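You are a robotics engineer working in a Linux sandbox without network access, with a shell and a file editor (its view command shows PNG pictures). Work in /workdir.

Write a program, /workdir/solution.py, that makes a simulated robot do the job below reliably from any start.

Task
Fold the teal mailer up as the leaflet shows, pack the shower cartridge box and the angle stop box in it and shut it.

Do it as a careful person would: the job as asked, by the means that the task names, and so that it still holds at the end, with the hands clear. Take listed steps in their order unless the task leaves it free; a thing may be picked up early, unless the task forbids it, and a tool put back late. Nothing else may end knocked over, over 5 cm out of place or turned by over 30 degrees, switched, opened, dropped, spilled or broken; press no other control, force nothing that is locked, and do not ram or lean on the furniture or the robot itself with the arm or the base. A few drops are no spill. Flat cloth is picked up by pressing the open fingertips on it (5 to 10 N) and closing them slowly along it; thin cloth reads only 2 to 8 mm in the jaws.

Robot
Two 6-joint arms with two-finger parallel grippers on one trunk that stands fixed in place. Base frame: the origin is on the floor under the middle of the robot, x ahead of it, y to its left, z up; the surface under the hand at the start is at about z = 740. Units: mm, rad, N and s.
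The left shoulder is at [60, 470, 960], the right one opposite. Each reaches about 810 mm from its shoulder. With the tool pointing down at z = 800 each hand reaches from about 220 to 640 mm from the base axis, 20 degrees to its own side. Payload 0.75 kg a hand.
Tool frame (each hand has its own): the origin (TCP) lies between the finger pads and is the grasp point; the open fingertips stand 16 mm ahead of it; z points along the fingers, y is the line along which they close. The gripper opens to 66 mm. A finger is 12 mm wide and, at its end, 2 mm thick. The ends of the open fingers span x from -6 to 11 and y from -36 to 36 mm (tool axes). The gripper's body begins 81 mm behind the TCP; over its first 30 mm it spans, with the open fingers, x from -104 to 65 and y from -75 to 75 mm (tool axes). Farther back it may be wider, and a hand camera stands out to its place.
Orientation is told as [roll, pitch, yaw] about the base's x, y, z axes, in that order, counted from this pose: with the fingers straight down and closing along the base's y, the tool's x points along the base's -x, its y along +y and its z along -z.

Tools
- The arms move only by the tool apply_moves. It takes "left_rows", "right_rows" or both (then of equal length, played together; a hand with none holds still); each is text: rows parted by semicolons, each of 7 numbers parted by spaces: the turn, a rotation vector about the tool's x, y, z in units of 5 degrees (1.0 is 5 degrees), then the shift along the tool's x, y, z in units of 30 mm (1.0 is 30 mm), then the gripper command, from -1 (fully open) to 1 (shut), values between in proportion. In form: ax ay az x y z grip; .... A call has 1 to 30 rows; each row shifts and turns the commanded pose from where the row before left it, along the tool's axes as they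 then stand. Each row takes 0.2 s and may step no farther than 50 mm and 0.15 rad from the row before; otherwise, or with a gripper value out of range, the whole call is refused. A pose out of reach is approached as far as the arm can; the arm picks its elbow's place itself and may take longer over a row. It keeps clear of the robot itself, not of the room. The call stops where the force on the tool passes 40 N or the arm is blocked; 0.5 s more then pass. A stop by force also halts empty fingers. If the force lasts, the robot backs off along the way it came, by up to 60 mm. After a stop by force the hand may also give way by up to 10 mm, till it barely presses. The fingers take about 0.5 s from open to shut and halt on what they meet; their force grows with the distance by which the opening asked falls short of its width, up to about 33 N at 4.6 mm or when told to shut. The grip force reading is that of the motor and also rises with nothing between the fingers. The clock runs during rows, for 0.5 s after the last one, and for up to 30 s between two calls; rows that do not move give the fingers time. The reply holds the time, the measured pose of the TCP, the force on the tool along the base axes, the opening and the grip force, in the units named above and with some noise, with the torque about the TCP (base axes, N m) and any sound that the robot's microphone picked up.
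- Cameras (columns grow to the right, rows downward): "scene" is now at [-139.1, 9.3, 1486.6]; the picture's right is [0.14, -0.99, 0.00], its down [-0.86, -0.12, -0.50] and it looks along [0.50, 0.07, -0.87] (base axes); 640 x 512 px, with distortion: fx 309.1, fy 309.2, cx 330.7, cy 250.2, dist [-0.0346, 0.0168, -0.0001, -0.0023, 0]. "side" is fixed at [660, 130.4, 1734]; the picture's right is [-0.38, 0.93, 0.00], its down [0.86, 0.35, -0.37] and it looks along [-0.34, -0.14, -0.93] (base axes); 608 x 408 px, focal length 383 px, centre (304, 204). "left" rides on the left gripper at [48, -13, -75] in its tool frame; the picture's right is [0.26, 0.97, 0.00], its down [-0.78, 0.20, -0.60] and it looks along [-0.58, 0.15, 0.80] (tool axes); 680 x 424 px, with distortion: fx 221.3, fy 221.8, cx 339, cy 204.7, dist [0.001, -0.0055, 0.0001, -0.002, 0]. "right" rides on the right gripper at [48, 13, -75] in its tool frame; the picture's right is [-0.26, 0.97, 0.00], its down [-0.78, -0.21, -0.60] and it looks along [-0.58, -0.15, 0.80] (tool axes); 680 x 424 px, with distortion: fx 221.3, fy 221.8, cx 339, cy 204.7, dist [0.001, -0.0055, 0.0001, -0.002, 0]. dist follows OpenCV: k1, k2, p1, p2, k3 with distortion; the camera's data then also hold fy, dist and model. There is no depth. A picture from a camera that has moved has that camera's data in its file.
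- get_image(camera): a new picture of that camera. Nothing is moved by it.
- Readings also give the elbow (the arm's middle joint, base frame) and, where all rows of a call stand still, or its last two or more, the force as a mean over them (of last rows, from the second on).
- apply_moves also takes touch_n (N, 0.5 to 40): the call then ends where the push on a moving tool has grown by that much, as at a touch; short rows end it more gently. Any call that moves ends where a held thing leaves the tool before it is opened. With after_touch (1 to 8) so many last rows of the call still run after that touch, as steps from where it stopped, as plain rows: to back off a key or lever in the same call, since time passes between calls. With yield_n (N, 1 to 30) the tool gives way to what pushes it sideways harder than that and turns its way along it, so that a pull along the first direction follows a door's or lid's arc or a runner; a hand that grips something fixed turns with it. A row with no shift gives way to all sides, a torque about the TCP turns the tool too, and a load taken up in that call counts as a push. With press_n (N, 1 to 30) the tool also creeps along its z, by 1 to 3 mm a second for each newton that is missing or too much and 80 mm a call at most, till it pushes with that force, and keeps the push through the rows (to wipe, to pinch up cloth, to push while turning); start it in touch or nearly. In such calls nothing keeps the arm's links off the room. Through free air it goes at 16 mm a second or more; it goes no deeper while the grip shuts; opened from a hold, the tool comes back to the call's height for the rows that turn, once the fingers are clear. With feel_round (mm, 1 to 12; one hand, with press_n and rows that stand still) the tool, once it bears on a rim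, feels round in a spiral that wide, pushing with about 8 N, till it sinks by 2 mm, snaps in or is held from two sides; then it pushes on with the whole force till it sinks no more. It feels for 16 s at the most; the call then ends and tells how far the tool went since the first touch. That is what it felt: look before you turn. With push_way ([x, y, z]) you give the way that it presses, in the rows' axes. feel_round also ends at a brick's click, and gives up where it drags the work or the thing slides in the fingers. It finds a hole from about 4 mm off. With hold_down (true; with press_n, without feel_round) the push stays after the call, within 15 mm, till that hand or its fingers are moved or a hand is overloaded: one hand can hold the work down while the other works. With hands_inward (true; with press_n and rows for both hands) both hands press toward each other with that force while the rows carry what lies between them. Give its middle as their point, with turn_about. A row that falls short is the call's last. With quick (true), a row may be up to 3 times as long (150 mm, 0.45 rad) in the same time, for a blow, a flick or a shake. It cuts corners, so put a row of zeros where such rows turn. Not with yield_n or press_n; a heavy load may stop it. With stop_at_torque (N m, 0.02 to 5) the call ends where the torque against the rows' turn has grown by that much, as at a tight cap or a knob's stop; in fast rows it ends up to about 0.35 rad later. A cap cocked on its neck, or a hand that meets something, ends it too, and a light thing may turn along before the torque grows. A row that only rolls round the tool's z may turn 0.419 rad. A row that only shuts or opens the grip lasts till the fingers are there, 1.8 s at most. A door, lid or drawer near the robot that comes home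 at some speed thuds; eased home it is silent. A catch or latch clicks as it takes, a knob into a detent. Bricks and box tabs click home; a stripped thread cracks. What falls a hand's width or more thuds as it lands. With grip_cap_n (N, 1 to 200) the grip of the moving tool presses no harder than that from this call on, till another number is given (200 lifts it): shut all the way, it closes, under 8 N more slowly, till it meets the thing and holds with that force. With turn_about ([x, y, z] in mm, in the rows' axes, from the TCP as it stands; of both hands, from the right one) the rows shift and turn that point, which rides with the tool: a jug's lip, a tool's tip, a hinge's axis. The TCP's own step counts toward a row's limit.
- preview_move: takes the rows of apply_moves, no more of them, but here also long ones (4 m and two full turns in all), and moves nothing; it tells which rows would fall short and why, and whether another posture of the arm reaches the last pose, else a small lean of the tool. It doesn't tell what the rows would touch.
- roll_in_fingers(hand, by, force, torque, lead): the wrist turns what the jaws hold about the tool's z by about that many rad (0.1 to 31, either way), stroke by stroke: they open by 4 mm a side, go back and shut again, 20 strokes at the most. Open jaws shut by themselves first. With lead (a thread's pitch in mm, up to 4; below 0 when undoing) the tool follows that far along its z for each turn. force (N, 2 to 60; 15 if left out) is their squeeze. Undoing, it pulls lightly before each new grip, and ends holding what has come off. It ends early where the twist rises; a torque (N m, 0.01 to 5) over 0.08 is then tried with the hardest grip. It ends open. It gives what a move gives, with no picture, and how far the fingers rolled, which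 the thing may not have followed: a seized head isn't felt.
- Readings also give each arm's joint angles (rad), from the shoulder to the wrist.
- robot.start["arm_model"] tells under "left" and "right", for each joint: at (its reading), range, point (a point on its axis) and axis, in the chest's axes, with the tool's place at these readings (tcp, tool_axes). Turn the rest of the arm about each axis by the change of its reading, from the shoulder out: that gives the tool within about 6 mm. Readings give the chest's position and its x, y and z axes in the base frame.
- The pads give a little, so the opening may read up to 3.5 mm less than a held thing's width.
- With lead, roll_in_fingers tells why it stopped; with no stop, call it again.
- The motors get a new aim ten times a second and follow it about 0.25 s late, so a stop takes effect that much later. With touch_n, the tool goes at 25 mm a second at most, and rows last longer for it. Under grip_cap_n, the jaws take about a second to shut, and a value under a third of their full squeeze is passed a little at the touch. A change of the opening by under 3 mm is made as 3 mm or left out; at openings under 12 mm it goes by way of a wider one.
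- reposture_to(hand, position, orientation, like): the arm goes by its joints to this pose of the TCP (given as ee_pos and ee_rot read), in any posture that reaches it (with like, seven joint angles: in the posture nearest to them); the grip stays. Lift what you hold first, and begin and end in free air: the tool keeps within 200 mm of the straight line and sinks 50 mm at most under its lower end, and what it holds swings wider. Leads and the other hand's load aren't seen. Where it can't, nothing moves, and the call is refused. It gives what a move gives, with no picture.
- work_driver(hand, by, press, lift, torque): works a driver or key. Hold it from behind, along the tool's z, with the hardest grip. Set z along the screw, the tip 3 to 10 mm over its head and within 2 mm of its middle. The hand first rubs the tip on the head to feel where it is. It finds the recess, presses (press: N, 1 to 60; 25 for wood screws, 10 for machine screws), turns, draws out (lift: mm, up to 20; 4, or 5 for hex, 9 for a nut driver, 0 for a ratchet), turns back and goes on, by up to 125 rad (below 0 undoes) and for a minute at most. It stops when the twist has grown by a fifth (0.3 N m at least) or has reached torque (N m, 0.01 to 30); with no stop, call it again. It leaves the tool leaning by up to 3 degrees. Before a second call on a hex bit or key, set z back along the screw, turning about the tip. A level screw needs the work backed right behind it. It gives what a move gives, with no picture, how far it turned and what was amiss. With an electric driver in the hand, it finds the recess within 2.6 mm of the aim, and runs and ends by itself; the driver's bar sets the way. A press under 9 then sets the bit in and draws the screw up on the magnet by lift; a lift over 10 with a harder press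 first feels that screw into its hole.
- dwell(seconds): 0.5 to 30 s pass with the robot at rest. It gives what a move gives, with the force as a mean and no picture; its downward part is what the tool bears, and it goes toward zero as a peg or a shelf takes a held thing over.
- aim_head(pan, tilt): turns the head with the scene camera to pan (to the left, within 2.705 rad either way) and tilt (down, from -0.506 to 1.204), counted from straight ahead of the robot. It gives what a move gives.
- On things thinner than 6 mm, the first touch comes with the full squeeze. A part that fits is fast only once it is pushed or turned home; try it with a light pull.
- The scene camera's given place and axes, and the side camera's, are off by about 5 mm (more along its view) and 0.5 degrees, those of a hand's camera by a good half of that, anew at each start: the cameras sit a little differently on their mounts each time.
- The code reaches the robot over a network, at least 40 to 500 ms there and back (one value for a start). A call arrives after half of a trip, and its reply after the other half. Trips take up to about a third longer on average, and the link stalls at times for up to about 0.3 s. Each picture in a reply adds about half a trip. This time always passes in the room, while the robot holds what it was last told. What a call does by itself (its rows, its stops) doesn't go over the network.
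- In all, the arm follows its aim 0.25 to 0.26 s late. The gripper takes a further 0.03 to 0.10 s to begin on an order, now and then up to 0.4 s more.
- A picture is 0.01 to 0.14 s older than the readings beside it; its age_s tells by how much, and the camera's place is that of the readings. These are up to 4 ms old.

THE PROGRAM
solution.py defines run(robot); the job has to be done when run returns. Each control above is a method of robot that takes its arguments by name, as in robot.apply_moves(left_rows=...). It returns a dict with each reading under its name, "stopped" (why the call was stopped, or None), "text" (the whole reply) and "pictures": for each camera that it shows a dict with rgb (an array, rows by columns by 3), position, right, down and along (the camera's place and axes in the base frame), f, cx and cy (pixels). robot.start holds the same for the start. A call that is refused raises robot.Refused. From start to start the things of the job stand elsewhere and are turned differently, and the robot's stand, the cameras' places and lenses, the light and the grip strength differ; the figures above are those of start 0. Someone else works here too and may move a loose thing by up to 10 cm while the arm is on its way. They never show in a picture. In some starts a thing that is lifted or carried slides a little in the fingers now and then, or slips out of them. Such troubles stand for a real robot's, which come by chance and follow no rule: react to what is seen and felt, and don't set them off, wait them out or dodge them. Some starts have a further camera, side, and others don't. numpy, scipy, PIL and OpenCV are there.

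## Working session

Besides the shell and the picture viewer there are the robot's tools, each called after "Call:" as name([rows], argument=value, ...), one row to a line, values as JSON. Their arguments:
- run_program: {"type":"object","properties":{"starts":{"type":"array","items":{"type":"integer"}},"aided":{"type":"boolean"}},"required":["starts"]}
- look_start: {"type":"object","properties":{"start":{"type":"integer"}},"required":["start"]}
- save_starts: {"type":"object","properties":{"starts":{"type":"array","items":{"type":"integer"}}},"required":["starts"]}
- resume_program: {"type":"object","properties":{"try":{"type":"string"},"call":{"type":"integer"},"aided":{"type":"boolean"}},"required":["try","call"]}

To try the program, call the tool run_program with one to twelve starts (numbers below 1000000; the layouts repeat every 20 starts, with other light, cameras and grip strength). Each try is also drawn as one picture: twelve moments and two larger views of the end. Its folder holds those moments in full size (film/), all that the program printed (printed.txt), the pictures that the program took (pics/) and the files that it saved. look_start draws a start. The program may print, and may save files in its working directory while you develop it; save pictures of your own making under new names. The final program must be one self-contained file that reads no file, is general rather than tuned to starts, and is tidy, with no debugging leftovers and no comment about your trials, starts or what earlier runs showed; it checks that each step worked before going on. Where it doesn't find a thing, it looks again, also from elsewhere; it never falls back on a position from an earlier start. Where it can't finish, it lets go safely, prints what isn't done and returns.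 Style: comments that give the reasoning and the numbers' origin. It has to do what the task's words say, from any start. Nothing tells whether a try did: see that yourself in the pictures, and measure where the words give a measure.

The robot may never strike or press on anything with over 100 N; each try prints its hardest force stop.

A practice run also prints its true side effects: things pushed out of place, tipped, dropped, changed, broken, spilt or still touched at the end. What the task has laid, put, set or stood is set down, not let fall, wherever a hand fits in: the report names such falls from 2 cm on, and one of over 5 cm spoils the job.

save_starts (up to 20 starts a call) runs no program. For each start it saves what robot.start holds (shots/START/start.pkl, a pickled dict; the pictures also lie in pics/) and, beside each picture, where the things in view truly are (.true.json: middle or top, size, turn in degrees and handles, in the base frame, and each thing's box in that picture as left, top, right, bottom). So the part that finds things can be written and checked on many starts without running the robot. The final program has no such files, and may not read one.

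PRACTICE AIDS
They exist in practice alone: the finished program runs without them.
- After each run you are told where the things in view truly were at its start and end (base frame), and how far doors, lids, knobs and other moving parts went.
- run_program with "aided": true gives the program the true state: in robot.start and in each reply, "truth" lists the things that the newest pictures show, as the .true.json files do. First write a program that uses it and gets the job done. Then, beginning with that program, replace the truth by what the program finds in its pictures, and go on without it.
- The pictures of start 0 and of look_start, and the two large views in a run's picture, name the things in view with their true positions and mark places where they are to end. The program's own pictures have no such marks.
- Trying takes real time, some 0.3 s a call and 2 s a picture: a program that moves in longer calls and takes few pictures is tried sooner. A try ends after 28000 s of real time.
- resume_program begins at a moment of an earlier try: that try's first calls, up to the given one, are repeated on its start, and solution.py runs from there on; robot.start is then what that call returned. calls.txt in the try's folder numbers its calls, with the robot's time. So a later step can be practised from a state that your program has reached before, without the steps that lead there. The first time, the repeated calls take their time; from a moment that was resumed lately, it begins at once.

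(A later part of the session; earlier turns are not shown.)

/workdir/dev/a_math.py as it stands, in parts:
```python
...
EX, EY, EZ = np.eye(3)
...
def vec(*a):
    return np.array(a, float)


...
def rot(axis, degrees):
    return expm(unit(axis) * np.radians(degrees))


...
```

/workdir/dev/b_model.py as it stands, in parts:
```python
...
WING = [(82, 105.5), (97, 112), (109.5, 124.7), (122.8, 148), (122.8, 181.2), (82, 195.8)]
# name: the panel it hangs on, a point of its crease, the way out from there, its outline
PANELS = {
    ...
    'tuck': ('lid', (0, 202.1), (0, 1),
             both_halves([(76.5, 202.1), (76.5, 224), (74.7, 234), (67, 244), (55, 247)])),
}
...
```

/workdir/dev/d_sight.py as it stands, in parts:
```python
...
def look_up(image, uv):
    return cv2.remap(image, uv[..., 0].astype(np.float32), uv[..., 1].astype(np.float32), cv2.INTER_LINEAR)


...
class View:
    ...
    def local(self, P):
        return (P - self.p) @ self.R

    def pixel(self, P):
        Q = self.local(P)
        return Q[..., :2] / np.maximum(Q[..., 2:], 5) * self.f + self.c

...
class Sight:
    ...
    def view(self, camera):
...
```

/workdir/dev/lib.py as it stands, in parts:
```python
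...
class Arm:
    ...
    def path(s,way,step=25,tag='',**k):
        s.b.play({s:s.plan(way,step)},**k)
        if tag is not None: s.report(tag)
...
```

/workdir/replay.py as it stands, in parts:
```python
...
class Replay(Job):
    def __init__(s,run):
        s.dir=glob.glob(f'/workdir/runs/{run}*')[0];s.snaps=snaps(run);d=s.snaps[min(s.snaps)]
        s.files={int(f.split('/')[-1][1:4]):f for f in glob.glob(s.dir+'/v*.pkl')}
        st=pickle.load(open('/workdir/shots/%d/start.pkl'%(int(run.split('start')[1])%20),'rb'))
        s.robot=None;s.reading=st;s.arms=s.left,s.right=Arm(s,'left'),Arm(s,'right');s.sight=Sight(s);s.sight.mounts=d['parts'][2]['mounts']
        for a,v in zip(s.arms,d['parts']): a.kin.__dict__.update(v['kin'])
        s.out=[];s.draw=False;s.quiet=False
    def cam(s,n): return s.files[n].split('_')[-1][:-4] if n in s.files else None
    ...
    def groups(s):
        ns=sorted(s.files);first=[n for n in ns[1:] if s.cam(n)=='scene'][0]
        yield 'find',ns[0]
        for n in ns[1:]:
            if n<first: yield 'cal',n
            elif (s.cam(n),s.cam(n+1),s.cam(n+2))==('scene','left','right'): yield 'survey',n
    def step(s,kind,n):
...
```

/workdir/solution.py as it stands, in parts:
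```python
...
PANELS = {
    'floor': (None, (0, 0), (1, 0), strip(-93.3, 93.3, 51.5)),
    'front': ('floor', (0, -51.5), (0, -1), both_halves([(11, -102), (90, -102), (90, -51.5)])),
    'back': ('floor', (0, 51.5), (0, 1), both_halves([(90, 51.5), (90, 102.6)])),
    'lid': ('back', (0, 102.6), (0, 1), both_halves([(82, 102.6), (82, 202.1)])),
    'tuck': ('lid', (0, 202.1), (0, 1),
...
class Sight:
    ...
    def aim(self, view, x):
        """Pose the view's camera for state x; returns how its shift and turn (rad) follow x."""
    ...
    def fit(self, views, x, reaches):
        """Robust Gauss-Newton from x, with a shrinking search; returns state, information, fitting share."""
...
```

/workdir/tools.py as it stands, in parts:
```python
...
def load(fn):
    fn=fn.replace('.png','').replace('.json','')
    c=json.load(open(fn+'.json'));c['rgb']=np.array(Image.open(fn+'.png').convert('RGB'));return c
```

View /workdir/pics/s.png

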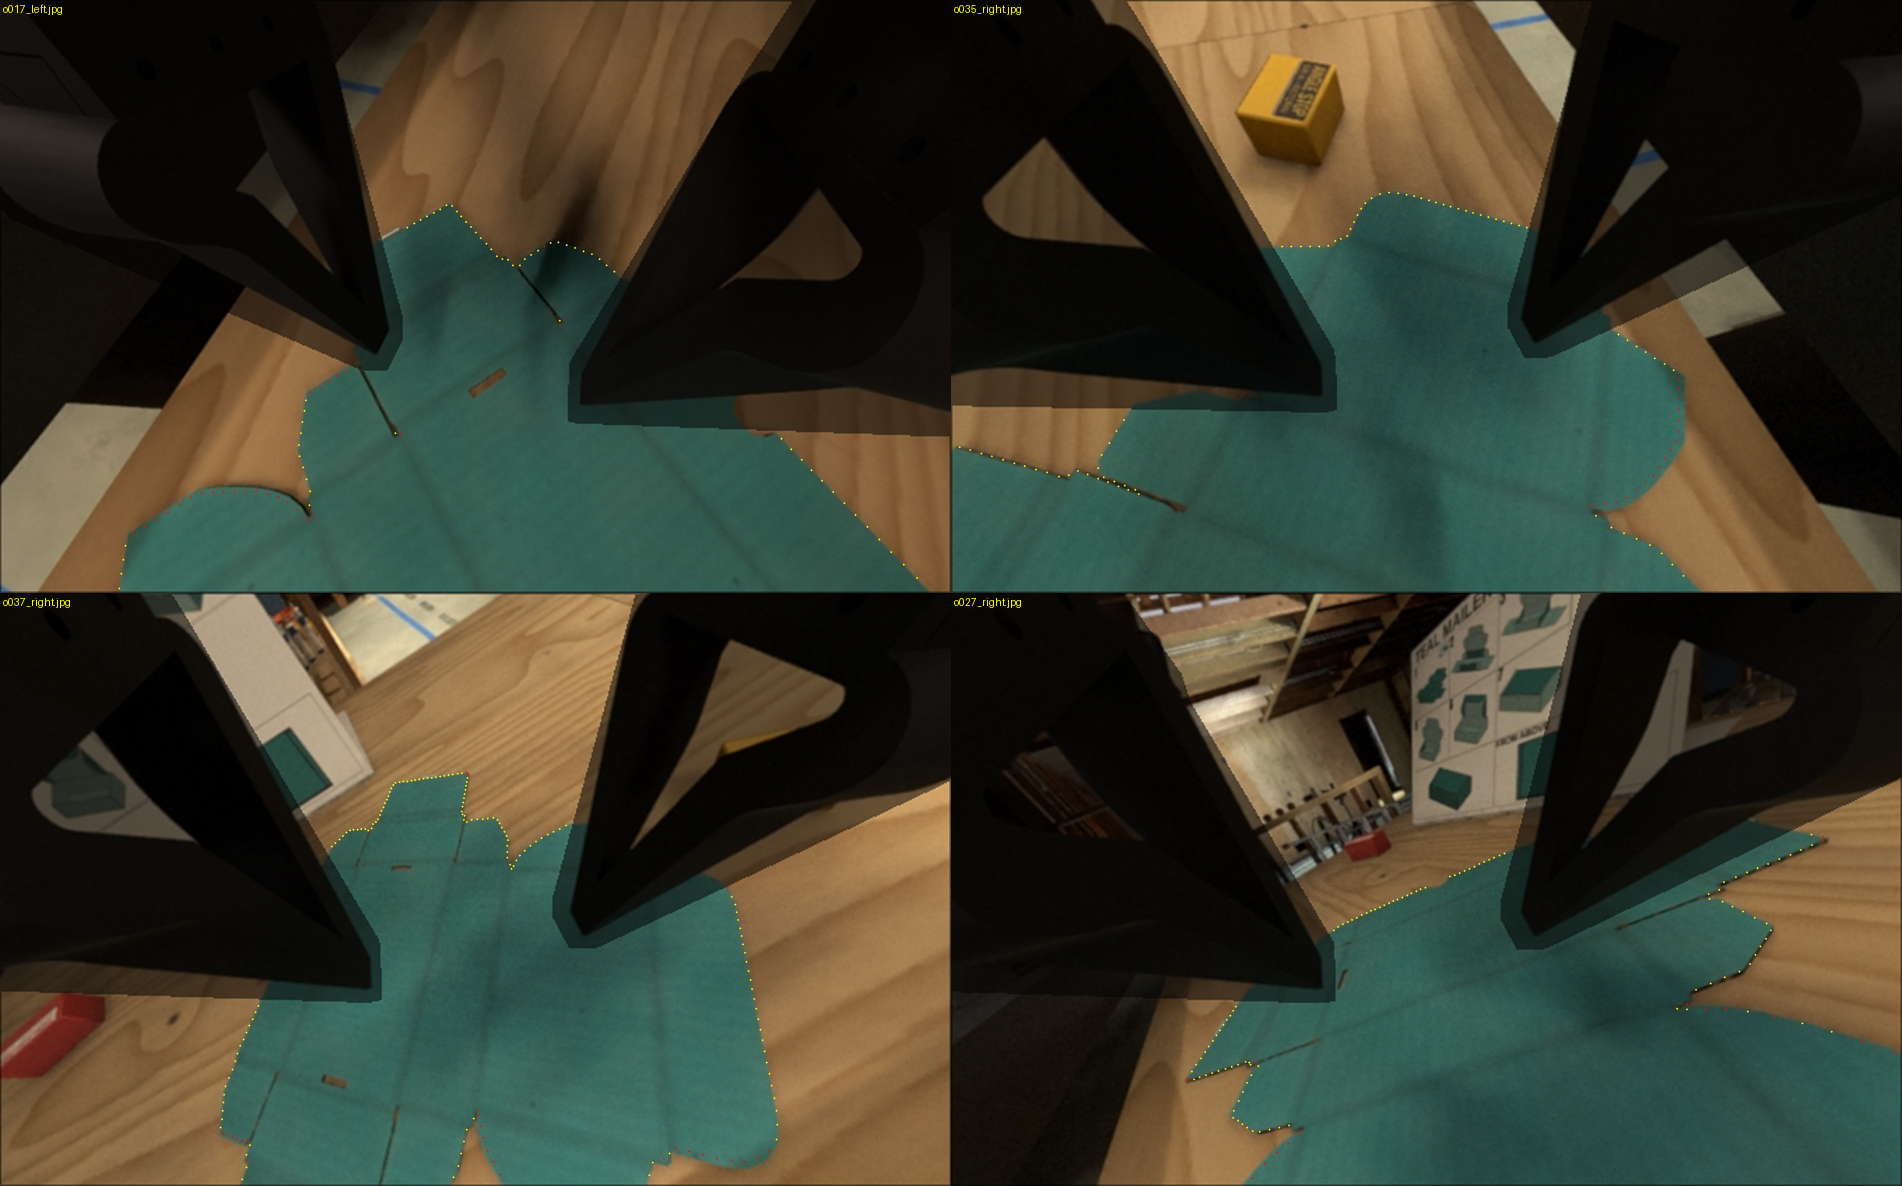

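```bash
cd /workdir; cat > /tmp/avg.py <<'E'
import sys;sys.path.insert(0,'/workdir')
from replay import *
s=.25;X,Y=np.meshgrid(np.arange(0,215,s),np.arange(255,-112,-s));acc=np.zeros(X.shape+(3,));W=np.zeros(X.shape)
for run in ['052_start1/','052_start7','052_start14','055_start0','055_start2','055_start3','055_start8','055_start11','055_start17']:
    b=Replay(run.rstrip('/')) if run[-1]!='/' else None
    if b is None: continue
    S=b.sight;vs=[]
    for kind,n in b.groups():
        if kind=='survey':break
        b.step(kind,n)
        if kind=='cal': b.n=n-1;vs.append(S.view(b.cam(n)))
    for v in vs:
        S.P=S.P*1;x=S.fit([v],S.x)[0];S.aim(v,x)
        for sg in(1,-1):
            P=np.stack([X*sg,Y,0*X+3],-1)@rot(EZ,x[32]).T+vec(x[30],x[31],740)
            uv=v.pixel(P);d=np.linalg.norm(P-v.p,axis=-1);w=(look_up(v.usable,uv)>.99)*(v.local(P)[...,2]>30)*((v.p[2]-743)/d**2)**4
            im=look_up(v.soft,uv);acc+=w[...,None]*im;W+=w
    print(run,flush=True)
im=acc/np.maximum(W,1e-30)[...,None];np.save('/tmp/avg.npy',im)
E
python3 /tmp/avg.py; cat > /tmp/avg2.py <<'E'
import sys;sys.path.insert(0,'/workdir')
from replay import *
im=np.load('/tmp/avg.npy');s=.25
o=np.ascontiguousarray(np.clip(im*1.4,0,255).astype(np.uint8)[...,::-1])
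for k,p in PANELS.items():
    q=np.array(p[3],float);cv2.polylines(o,[(np.c_[q[:,0]/s,(255-q[:,1])/s]*16).astype(np.int32)],True,(0,0,255),1,cv2.LINE_AA,4)
cv2.imwrite('/workdir/pics/s.png',o)
t=(im[...,1]-im[...,0]);lev=(np.median(t[t>15])+np.median(t[t<-15]))/2
c=max(cv2.findContours((t>lev).astype(np.uint8),cv2.RETR_LIST,cv2.CHAIN_APPROX_NONE)[0],key=len)
c=cv2.approxPolyDP(c,1.3,True)[:,0];print([(round(x*s,1),round(255-y*s,1)) for x,y in c.tolist()])
E
python3 /tmp/avg2.py
```

```text
052_start7
052_start14
055_start0
055_start2
055_start3
055_start8
055_start11
055_start17
[(0.0, 246.8), (0.0, -91.2), (2.8, -91.5), (5.8, -92.8), (9.0, -96.0), (10.8, -100.5), (12.5, -101.8), (85.8, -102.0), (89.2, -101.8), (90.8, -100.2), (92.0, -99.8), (111.2, -98.5), (134.0, -85.8), (136.5, -83.8), (136.8, -58.8), (133.0, -54.5), (131.2, -54.0), (131.0, -53.2), (133.8, -52.8), (143.5, -52.5), (144.5, -51.8), (145.0, -49.5), (146.2, -48.5), (196.2, -45.8), (198.5, -45.2), (199.2, -44.5), (199.5, -11.0), (200.0, -9.8), (202.0, -7.8), (202.0, -7.2), (201.5, -7.5), (200.8, -6.5), (200.8, 6.5), (201.5, 8.2), (199.8, 10.0), (199.2, 11.5), (199.2, 45.0), (197.2, 46.0), (145.8, 48.8), (144.8, 49.8), (144.5, 52.0), (143.5, 53.0), (131.8, 53.5), (131.2, 54.0), (134.8, 56.8), (136.8, 59.8), (136.8, 84.0), (136.2, 85.0), (112.2, 98.8), (92.2, 100.2), (89.2, 102.8), (85.2, 103.8), (84.5, 104.5), (85.0, 105.2), (88.5, 106.2), (94.8, 109.5), (103.8, 117.2), (110.2, 125.5), (117.0, 136.2), (121.5, 144.5), (123.0, 148.2), (123.0, 179.8), (122.5, 181.0), (121.0, 182.0), (117.5, 182.8), (101.0, 189.0), (85.2, 194.2), (82.5, 196.0), (81.8, 201.5), (77.5, 203.5), (76.8, 204.5), (76.5, 228.2), (75.5, 233.2), (72.8, 237.8), (72.2, 237.5), (69.8, 240.8), (63.8, 244.8), (55.2, 246.8)]
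```

View /workdir/pics/s.png

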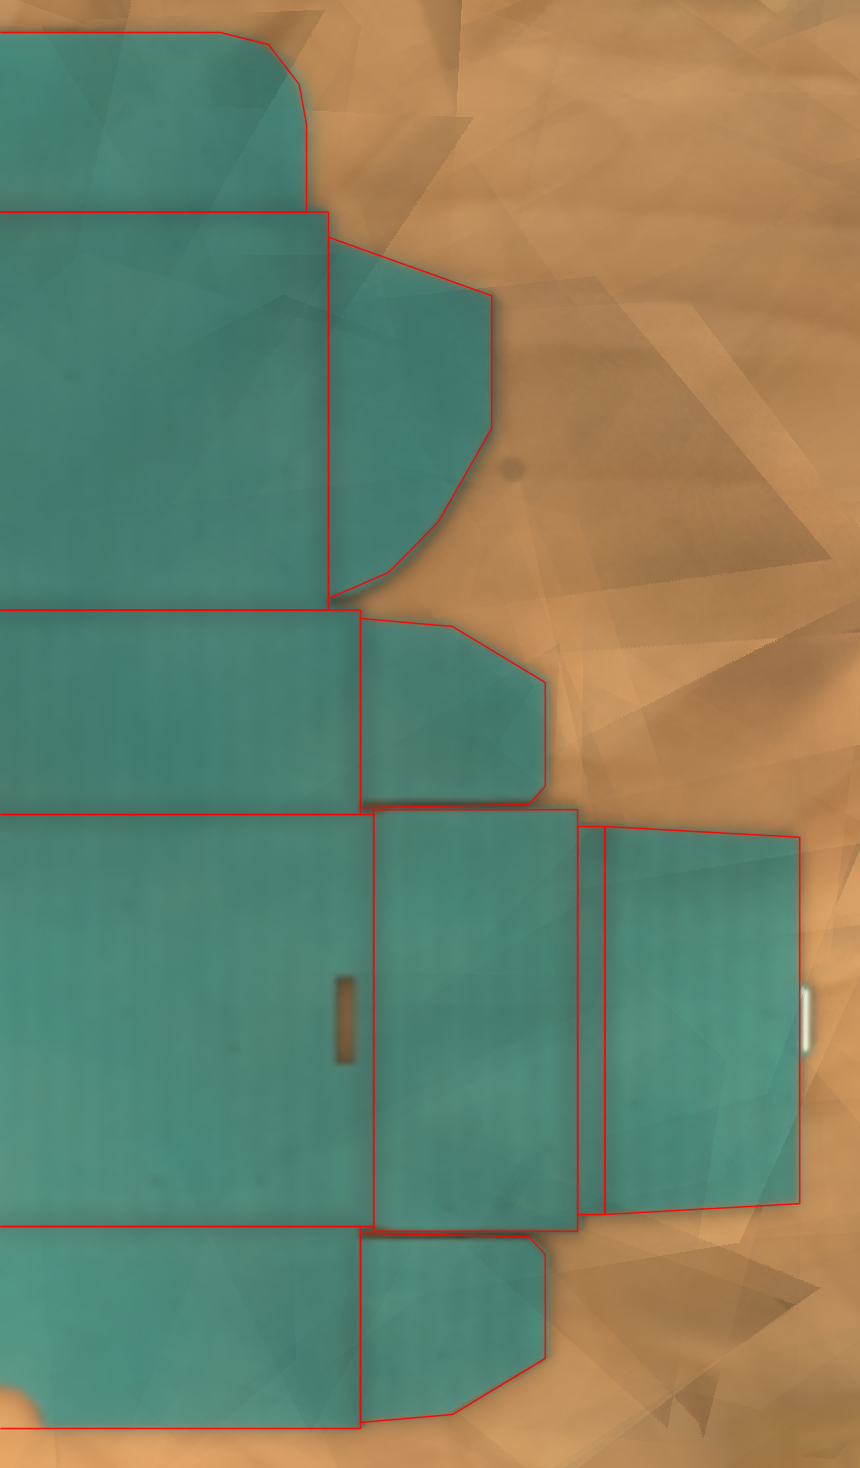

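```bash
cd /workdir; python3 - <<'E'
s=open('dev/b_model.py').read()
a=s.index("EAR = ");b=s.index("# name: the panel")
s=s[:a]+'''EAR = [(90, 53.2), (132, 54), (136.6, 58.8), (136.6, 84.6), (112, 98.7), (90, 100.3)]
WING = [(82, 104.6), (88.5, 106.2), (94.8, 109.5), (103.8, 117.2), (110.2, 125.5), (117, 136.2),
        (123, 147.8), (123, 180.9), (82, 195.5)]
'''+s[b:]
s=s.replace("[(76.5, 202.1), (76.5, 224), (74.7, 234), (67, 244), (55, 247)]","[(76.5, 202.1), (76.5, 229), (74.3, 236), (69.8, 241), (63.5, 245), (55, 247)]")
s=s.replace("199.8","199.5")
open('dev/b_model.py','w').write(s)
E
sed -i 's/glob.glob(f.\/workdir\/runs\/{run}\*\/state.pkl.)\[0\]/sorted(glob.glob(f"\/workdir\/runs\/{run}*\/state.pkl"),key=len)[0]/' tools.py; sed -i "s|glob.glob(f'/workdir/runs/{run}\*')\[0\]|sorted(glob.glob(f'/workdir/runs/{run}*'),key=len)[0]|" replay.py
cat > /tmp/all.sh <<'E'
#!/bin/bash
cd /workdir; printf '%s\n' "$@" | OMP_NUM_THREADS=1 xargs -P 2 -I{} sh -c 'python3 replay.py {} > /tmp/rp_{}.txt 2>&1'
for r in "$@"; do echo "--- $r"; sed 's/ [ri][rl]=\(89\|90\)\/[0-9]*//g;s/  [0-9.]*s$//' /tmp/rp_$r.txt; done
E
chmod +x /tmp/all.sh; /tmp/all.sh 052_start1 055_start17 055_start3 055_start11 052_start7 055_start0
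```

```text
--- 052_start1
#2 s 256 0.97 d(-4.2 9.2 1.0)
#50 slr 454 0.92 d(0.2 -0.3 -0.1)
#61 slr 539 0.98 d(0.4 -0.3 0.3)
#73 slr 545 0.99 d(-0.0 -1.5 0.3)
#95 slr 539 0.99 d(0.4 -0.9 0.1)
#119 slr 545 0.99 d(0.4 -0.7 0.1)
#143 slr 546 0.99 d(-0.7 -0.2 0.6)
#163 slr 547 0.96 d(-0.2 -0.8 -0.2)
#184 slr 229 0.32 d(30.3 12.4 0.5) front=53/80 bel=108/0 back=-5/22 lid=90/0 tuck=108/0? wr=16/0? ber=38/0 rr=103/-0 ir=49/0 REFUSED 5.9s
#202 slr 529 0.96 d(0.2 -1.1 0.1)
#229 slr 563 0.94 d(0.0 -0.7 0.0)
#253 slr 584 0.93 d(-0.3 0.4 -0.0) fel=89/86
#272 slr 577 0.92 d(-0.0 -0.6 -0.5) fel=89/86
#292 slr 453 0.70 d(0.9 -1.1 -0.1) or=83/54 ir=6/11
#326 slr 528 0.90 d(0.3 -0.8 0.7)
#344 slr 544 0.90 d(0.4 -0.4 0.4) il=6/10
#367 slr 529 0.87 d(0.8 -0.4 0.4) il=6/12
#400 slr 434 0.84 d(-0.1 -0.0 0.3) ol=92/90
#423 slr 429 0.82 d(0.4 -0.6 0.4)
#447 slr 421 0.81 d(0.1 -0.2 0.4)
#469 slr 382 0.77 d(0.7 0.7 -0.2) tuck=1/-5 wr=100/91
#495 slr 377 0.75 d(-0.0 0.4 -0.3) wl=93/90 tuck=1/-6 wr=101/91
#520 slr 393 0.74 d(0.0 0.7 0.4) wl=94/90 wr=100/91
#544 slr 68 0.13 d(-29.3 -26.1 -168.4) wl=94/90? lid=-5/16 tuck=22/44 wr=12/118 REFUSED 3.1s
#572 slr 68 0.11 d(-45.1 14.7 -146.0) wl=78/90? lid=42/32 or=90/67 tuck=49/55 wr=100/89 REFUSED 2.5s
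--- 055_start17
#2 s 254 0.98 d(1.6 2.4 0.1)
#51 slr 521 0.94 d(1.4 0.9 0.6)
#63 slr 464 0.96 d(1.6 1.3 -0.1)
#74 slr 553 0.99 d(2.0 0.6 0.0)
#83 slr 539 0.99 d(2.5 1.4 0.0)
#107 slr 551 0.99 d(1.7 1.4 -0.1)
#129 slr 553 0.99 d(2.1 1.2 -0.2)
#150 slr 575 0.98 d(2.2 1.3 0.2)
#176 slr 352 0.94 d(2.7 0.4 0.6)
#191 slr 560 0.98 d(2.6 0.5 0.4)
#216 slr 592 0.94 d(2.7 0.7 0.4)
#241 slr 562 0.88 d(1.6 0.6 0.4)
#260 slr 589 0.91 d(1.7 1.4 0.4)
#281 slr 615 0.90 d(1.7 1.2 0.4)
#312 slr 511 0.93 d(2.5 1.0 0.1) ber=83/89 fer=92/89
#332 slr 510 0.93 d(2.4 1.2 -0.1)
#352 slr 539 0.95 d(2.2 0.7 -0.1) il=9/13
#376 slr 535 0.93 d(2.1 1.2 0.1) il=5/14
#409 slr 450 0.92 d(2.1 0.6 0.4) bel=87/89 fel=93/89
#437 slr 448 0.90 d(2.0 1.4 0.5)
#464 slr 451 0.90 d(2.7 1.3 0.1)
#489 slr 435 0.82 d(2.3 1.1 0.3) tuck=1/-7
#514 slr 407 0.79 d(2.4 1.7 -0.2) tuck=-0/-7 wr=101/91 wl=92/89
#536 slr 407 0.80 d(2.4 1.4 -0.1) wl=92/89
#562 slr 345 0.67 d(1.1 1.7 0.3) wl=92/89
#595 slr 312 0.77 d(2.2 1.4 0.1) tuck=96/98 wl=91/89
#620 slr 366 0.83 d(2.4 1.7 0.0) tuck=95/88 wl=91/89
--- 055_start3
#2 s 186 0.67 d(-4.5 8.1 0.1)
#18 l 62 0.62 d(-5.5 1.1 0.5) REFUSED 0.6s
#52 slr 498 0.93 d(-8.6 -0.7 -0.2)
#63 slr 560 0.99 d(-7.5 -1.4 -0.4)
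#74 slr 566 0.99 d(-7.7 -0.7 0.2)
#98 slr 561 0.99 d(-7.2 -0.6 0.1)
#121 slr 559 0.99 d(-7.9 -1.7 -0.3)
#142 slr 559 0.96 d(-7.6 -0.5 -0.3)
#167 slr 380 0.90 d(-7.7 -0.8 0.1)
#194 slr 361 0.93 d(-7.1 -1.7 0.2)
#209 slr 529 0.94 d(-7.7 -0.4 0.0)
#233 slr 560 0.96 d(-7.2 -0.4 -0.3)
#258 slr 551 0.95 d(-7.2 -1.0 -0.6) back=62/54
#282 slr 554 0.95 d(-7.5 -0.2 -0.6)
#308 slr 537 0.96 d(-7.1 -0.7 -0.6) back=62/58
--- 055_start11
#2 s 238 0.90 d(-2.2 -6.2 0.3)
#51 slr 539 0.98 d(-2.3 2.5 -0.4)
#63 slr 539 0.99 d(-1.8 2.2 -0.1)
#85 slr 548 0.99 d(-1.8 1.8 -0.1)
#107 slr 541 0.99 d(-2.4 2.4 0.1)
#129 slr 540 0.97 d(-1.8 2.4 -0.6)
#157 slr 346 0.96 d(-2.8 1.1 -0.7)
#172 slr 545 0.97 d(-2.5 2.7 -0.2)
#199 slr 554 0.95 d(-2.6 3.0 -0.3)
#225 slr 564 0.93 d(-2.2 2.6 -0.1)
#245 slr 559 0.91 d(-2.4 2.3 -0.6)
#269 slr 641 0.90 d(-2.4 2.2 -0.5) ir=8/12 rr=4/1
#302 slr 493 0.80 d(-1.9 2.9 -0.3) back=78/84 rr=64/38
#337 slr 514 0.84 d(-2.5 2.2 0.2) wl=-3/0 back=79/87 rr=34/26 front=81/88
#370 slr 510 0.83 d(-1.7 1.5 -0.2) wl=-5/-0 back=81/86 lid=-3/-1? rr=29/22 fer=72/86 ber=72/88
--- 052_start7
#2 s 256 0.98 d(9.6 -5.5 0.3)
#48 slr 492 0.93 d(0.4 2.1 -0.5)
#59 slr 524 0.94 d(0.5 3.1 -0.6)
#70 slr 472 0.94 d(-0.1 3.1 0.1)
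#80 slr 535 0.96 d(0.0 2.7 -0.6)
#89 slr 552 0.99 d(0.7 3.1 -0.2)
#98 slr 545 0.98 d(0.2 2.4 -0.6)
#121 slr 549 0.99 d(0.5 2.5 0.3)
#145 slr 548 0.98 d(0.1 2.9 -0.1)
#165 slr 569 0.97 d(0.7 2.8 0.2)
#185 slr 537 0.97 d(1.2 2.4 0.1)
#205 slr 434 0.82 d(1.3 2.3 -0.1)
--- 055_start0
#2 s 255 0.98 d(7.7 1.7 -1.1)
#48 slr 514 0.98 d(3.1 -2.4 0.4)
#57 slr 560 0.99 d(3.6 -1.8 0.5)
#78 slr 565 0.98 d(3.5 -2.0 -0.4)
#100 slr 564 0.99 d(3.3 -2.4 -0.2)
#120 slr 583 0.97 d(2.9 -2.4 -0.2)
#145 slr 380 0.92 d(2.7 -3.1 -0.0)
#160 slr 557 0.96 d(3.1 -2.3 0.3)
#185 slr 550 0.95 d(3.3 -1.6 0.3)
#209 slr 532 0.89 d(3.2 -2.0 0.2)
#229 slr 540 0.89 d(2.9 -1.6 0.2)
```

```bash
cd /workdir && ls && ls dev && wc -l dev/*.py && cat mk.sh
```

```text
__pycache__
dev
dry.py
mk.sh
old
pics
reach.py
reach_steps.txt
replay.py
runs
sheet.py
shots
solution.py
start0
tools.py
a_math.py
b_model.py
c_arm.py
d_sight.py
e_bot.py
f_job.py
lib.py
vis.py
x1.py
x10.py
x11.py
x12.py
x13.py
x14.py
x15.py
x16.py
x17.py
x18.py
x19.py
x2.py
x20.py
x21.py
x3.py
x4.py
x5.py
x6.py
x7.py
x8.py
x9.py
z_debug.py
    69 dev/a_math.py
    94 dev/b_model.py
   227 dev/c_arm.py
   334 dev/d_sight.py
    66 dev/e_bot.py
   652 dev/f_job.py
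   192 dev/lib.py
   112 dev/vis.py
    17 dev/x1.py
    31 dev/x10.py
    29 dev/x11.py
    30 dev/x12.py
    17 dev/x13.py
     9 dev/x14.py
    12 dev/x15.py
     7 dev/x16.py
     7 dev/x17.py
    11 dev/x18.py
    13 dev/x19.py
    23 dev/x2.py
     4 dev/x20.py
    26 dev/x21.py
     9 dev/x3.py
     5 dev/x4.py
    25 dev/x5.py
    30 dev/x6.py
    27 dev/x7.py
    25 dev/x8.py
    31 dev/x9.py
   108 dev/z_debug.py
  2242 total
#!/bin/bash
# mk.sh dev/x.py [run call]   (x.py defines main(b))
cd /workdir; cat dev/[a-z]_*.py $1 > solution.py
if [ -n "$2" ]; then python3 - "$2" "$3" <<'PY' >> solution.py
import sys,pickle,base64
sys.path.insert(0,'/workdir')
from tools import snaps
print('SNAP=%r'%base64.b64encode(pickle.dumps(snaps(sys.argv[1])[int(sys.argv[2])])))
PY
fi
python3 -m py_compile solution.py
```

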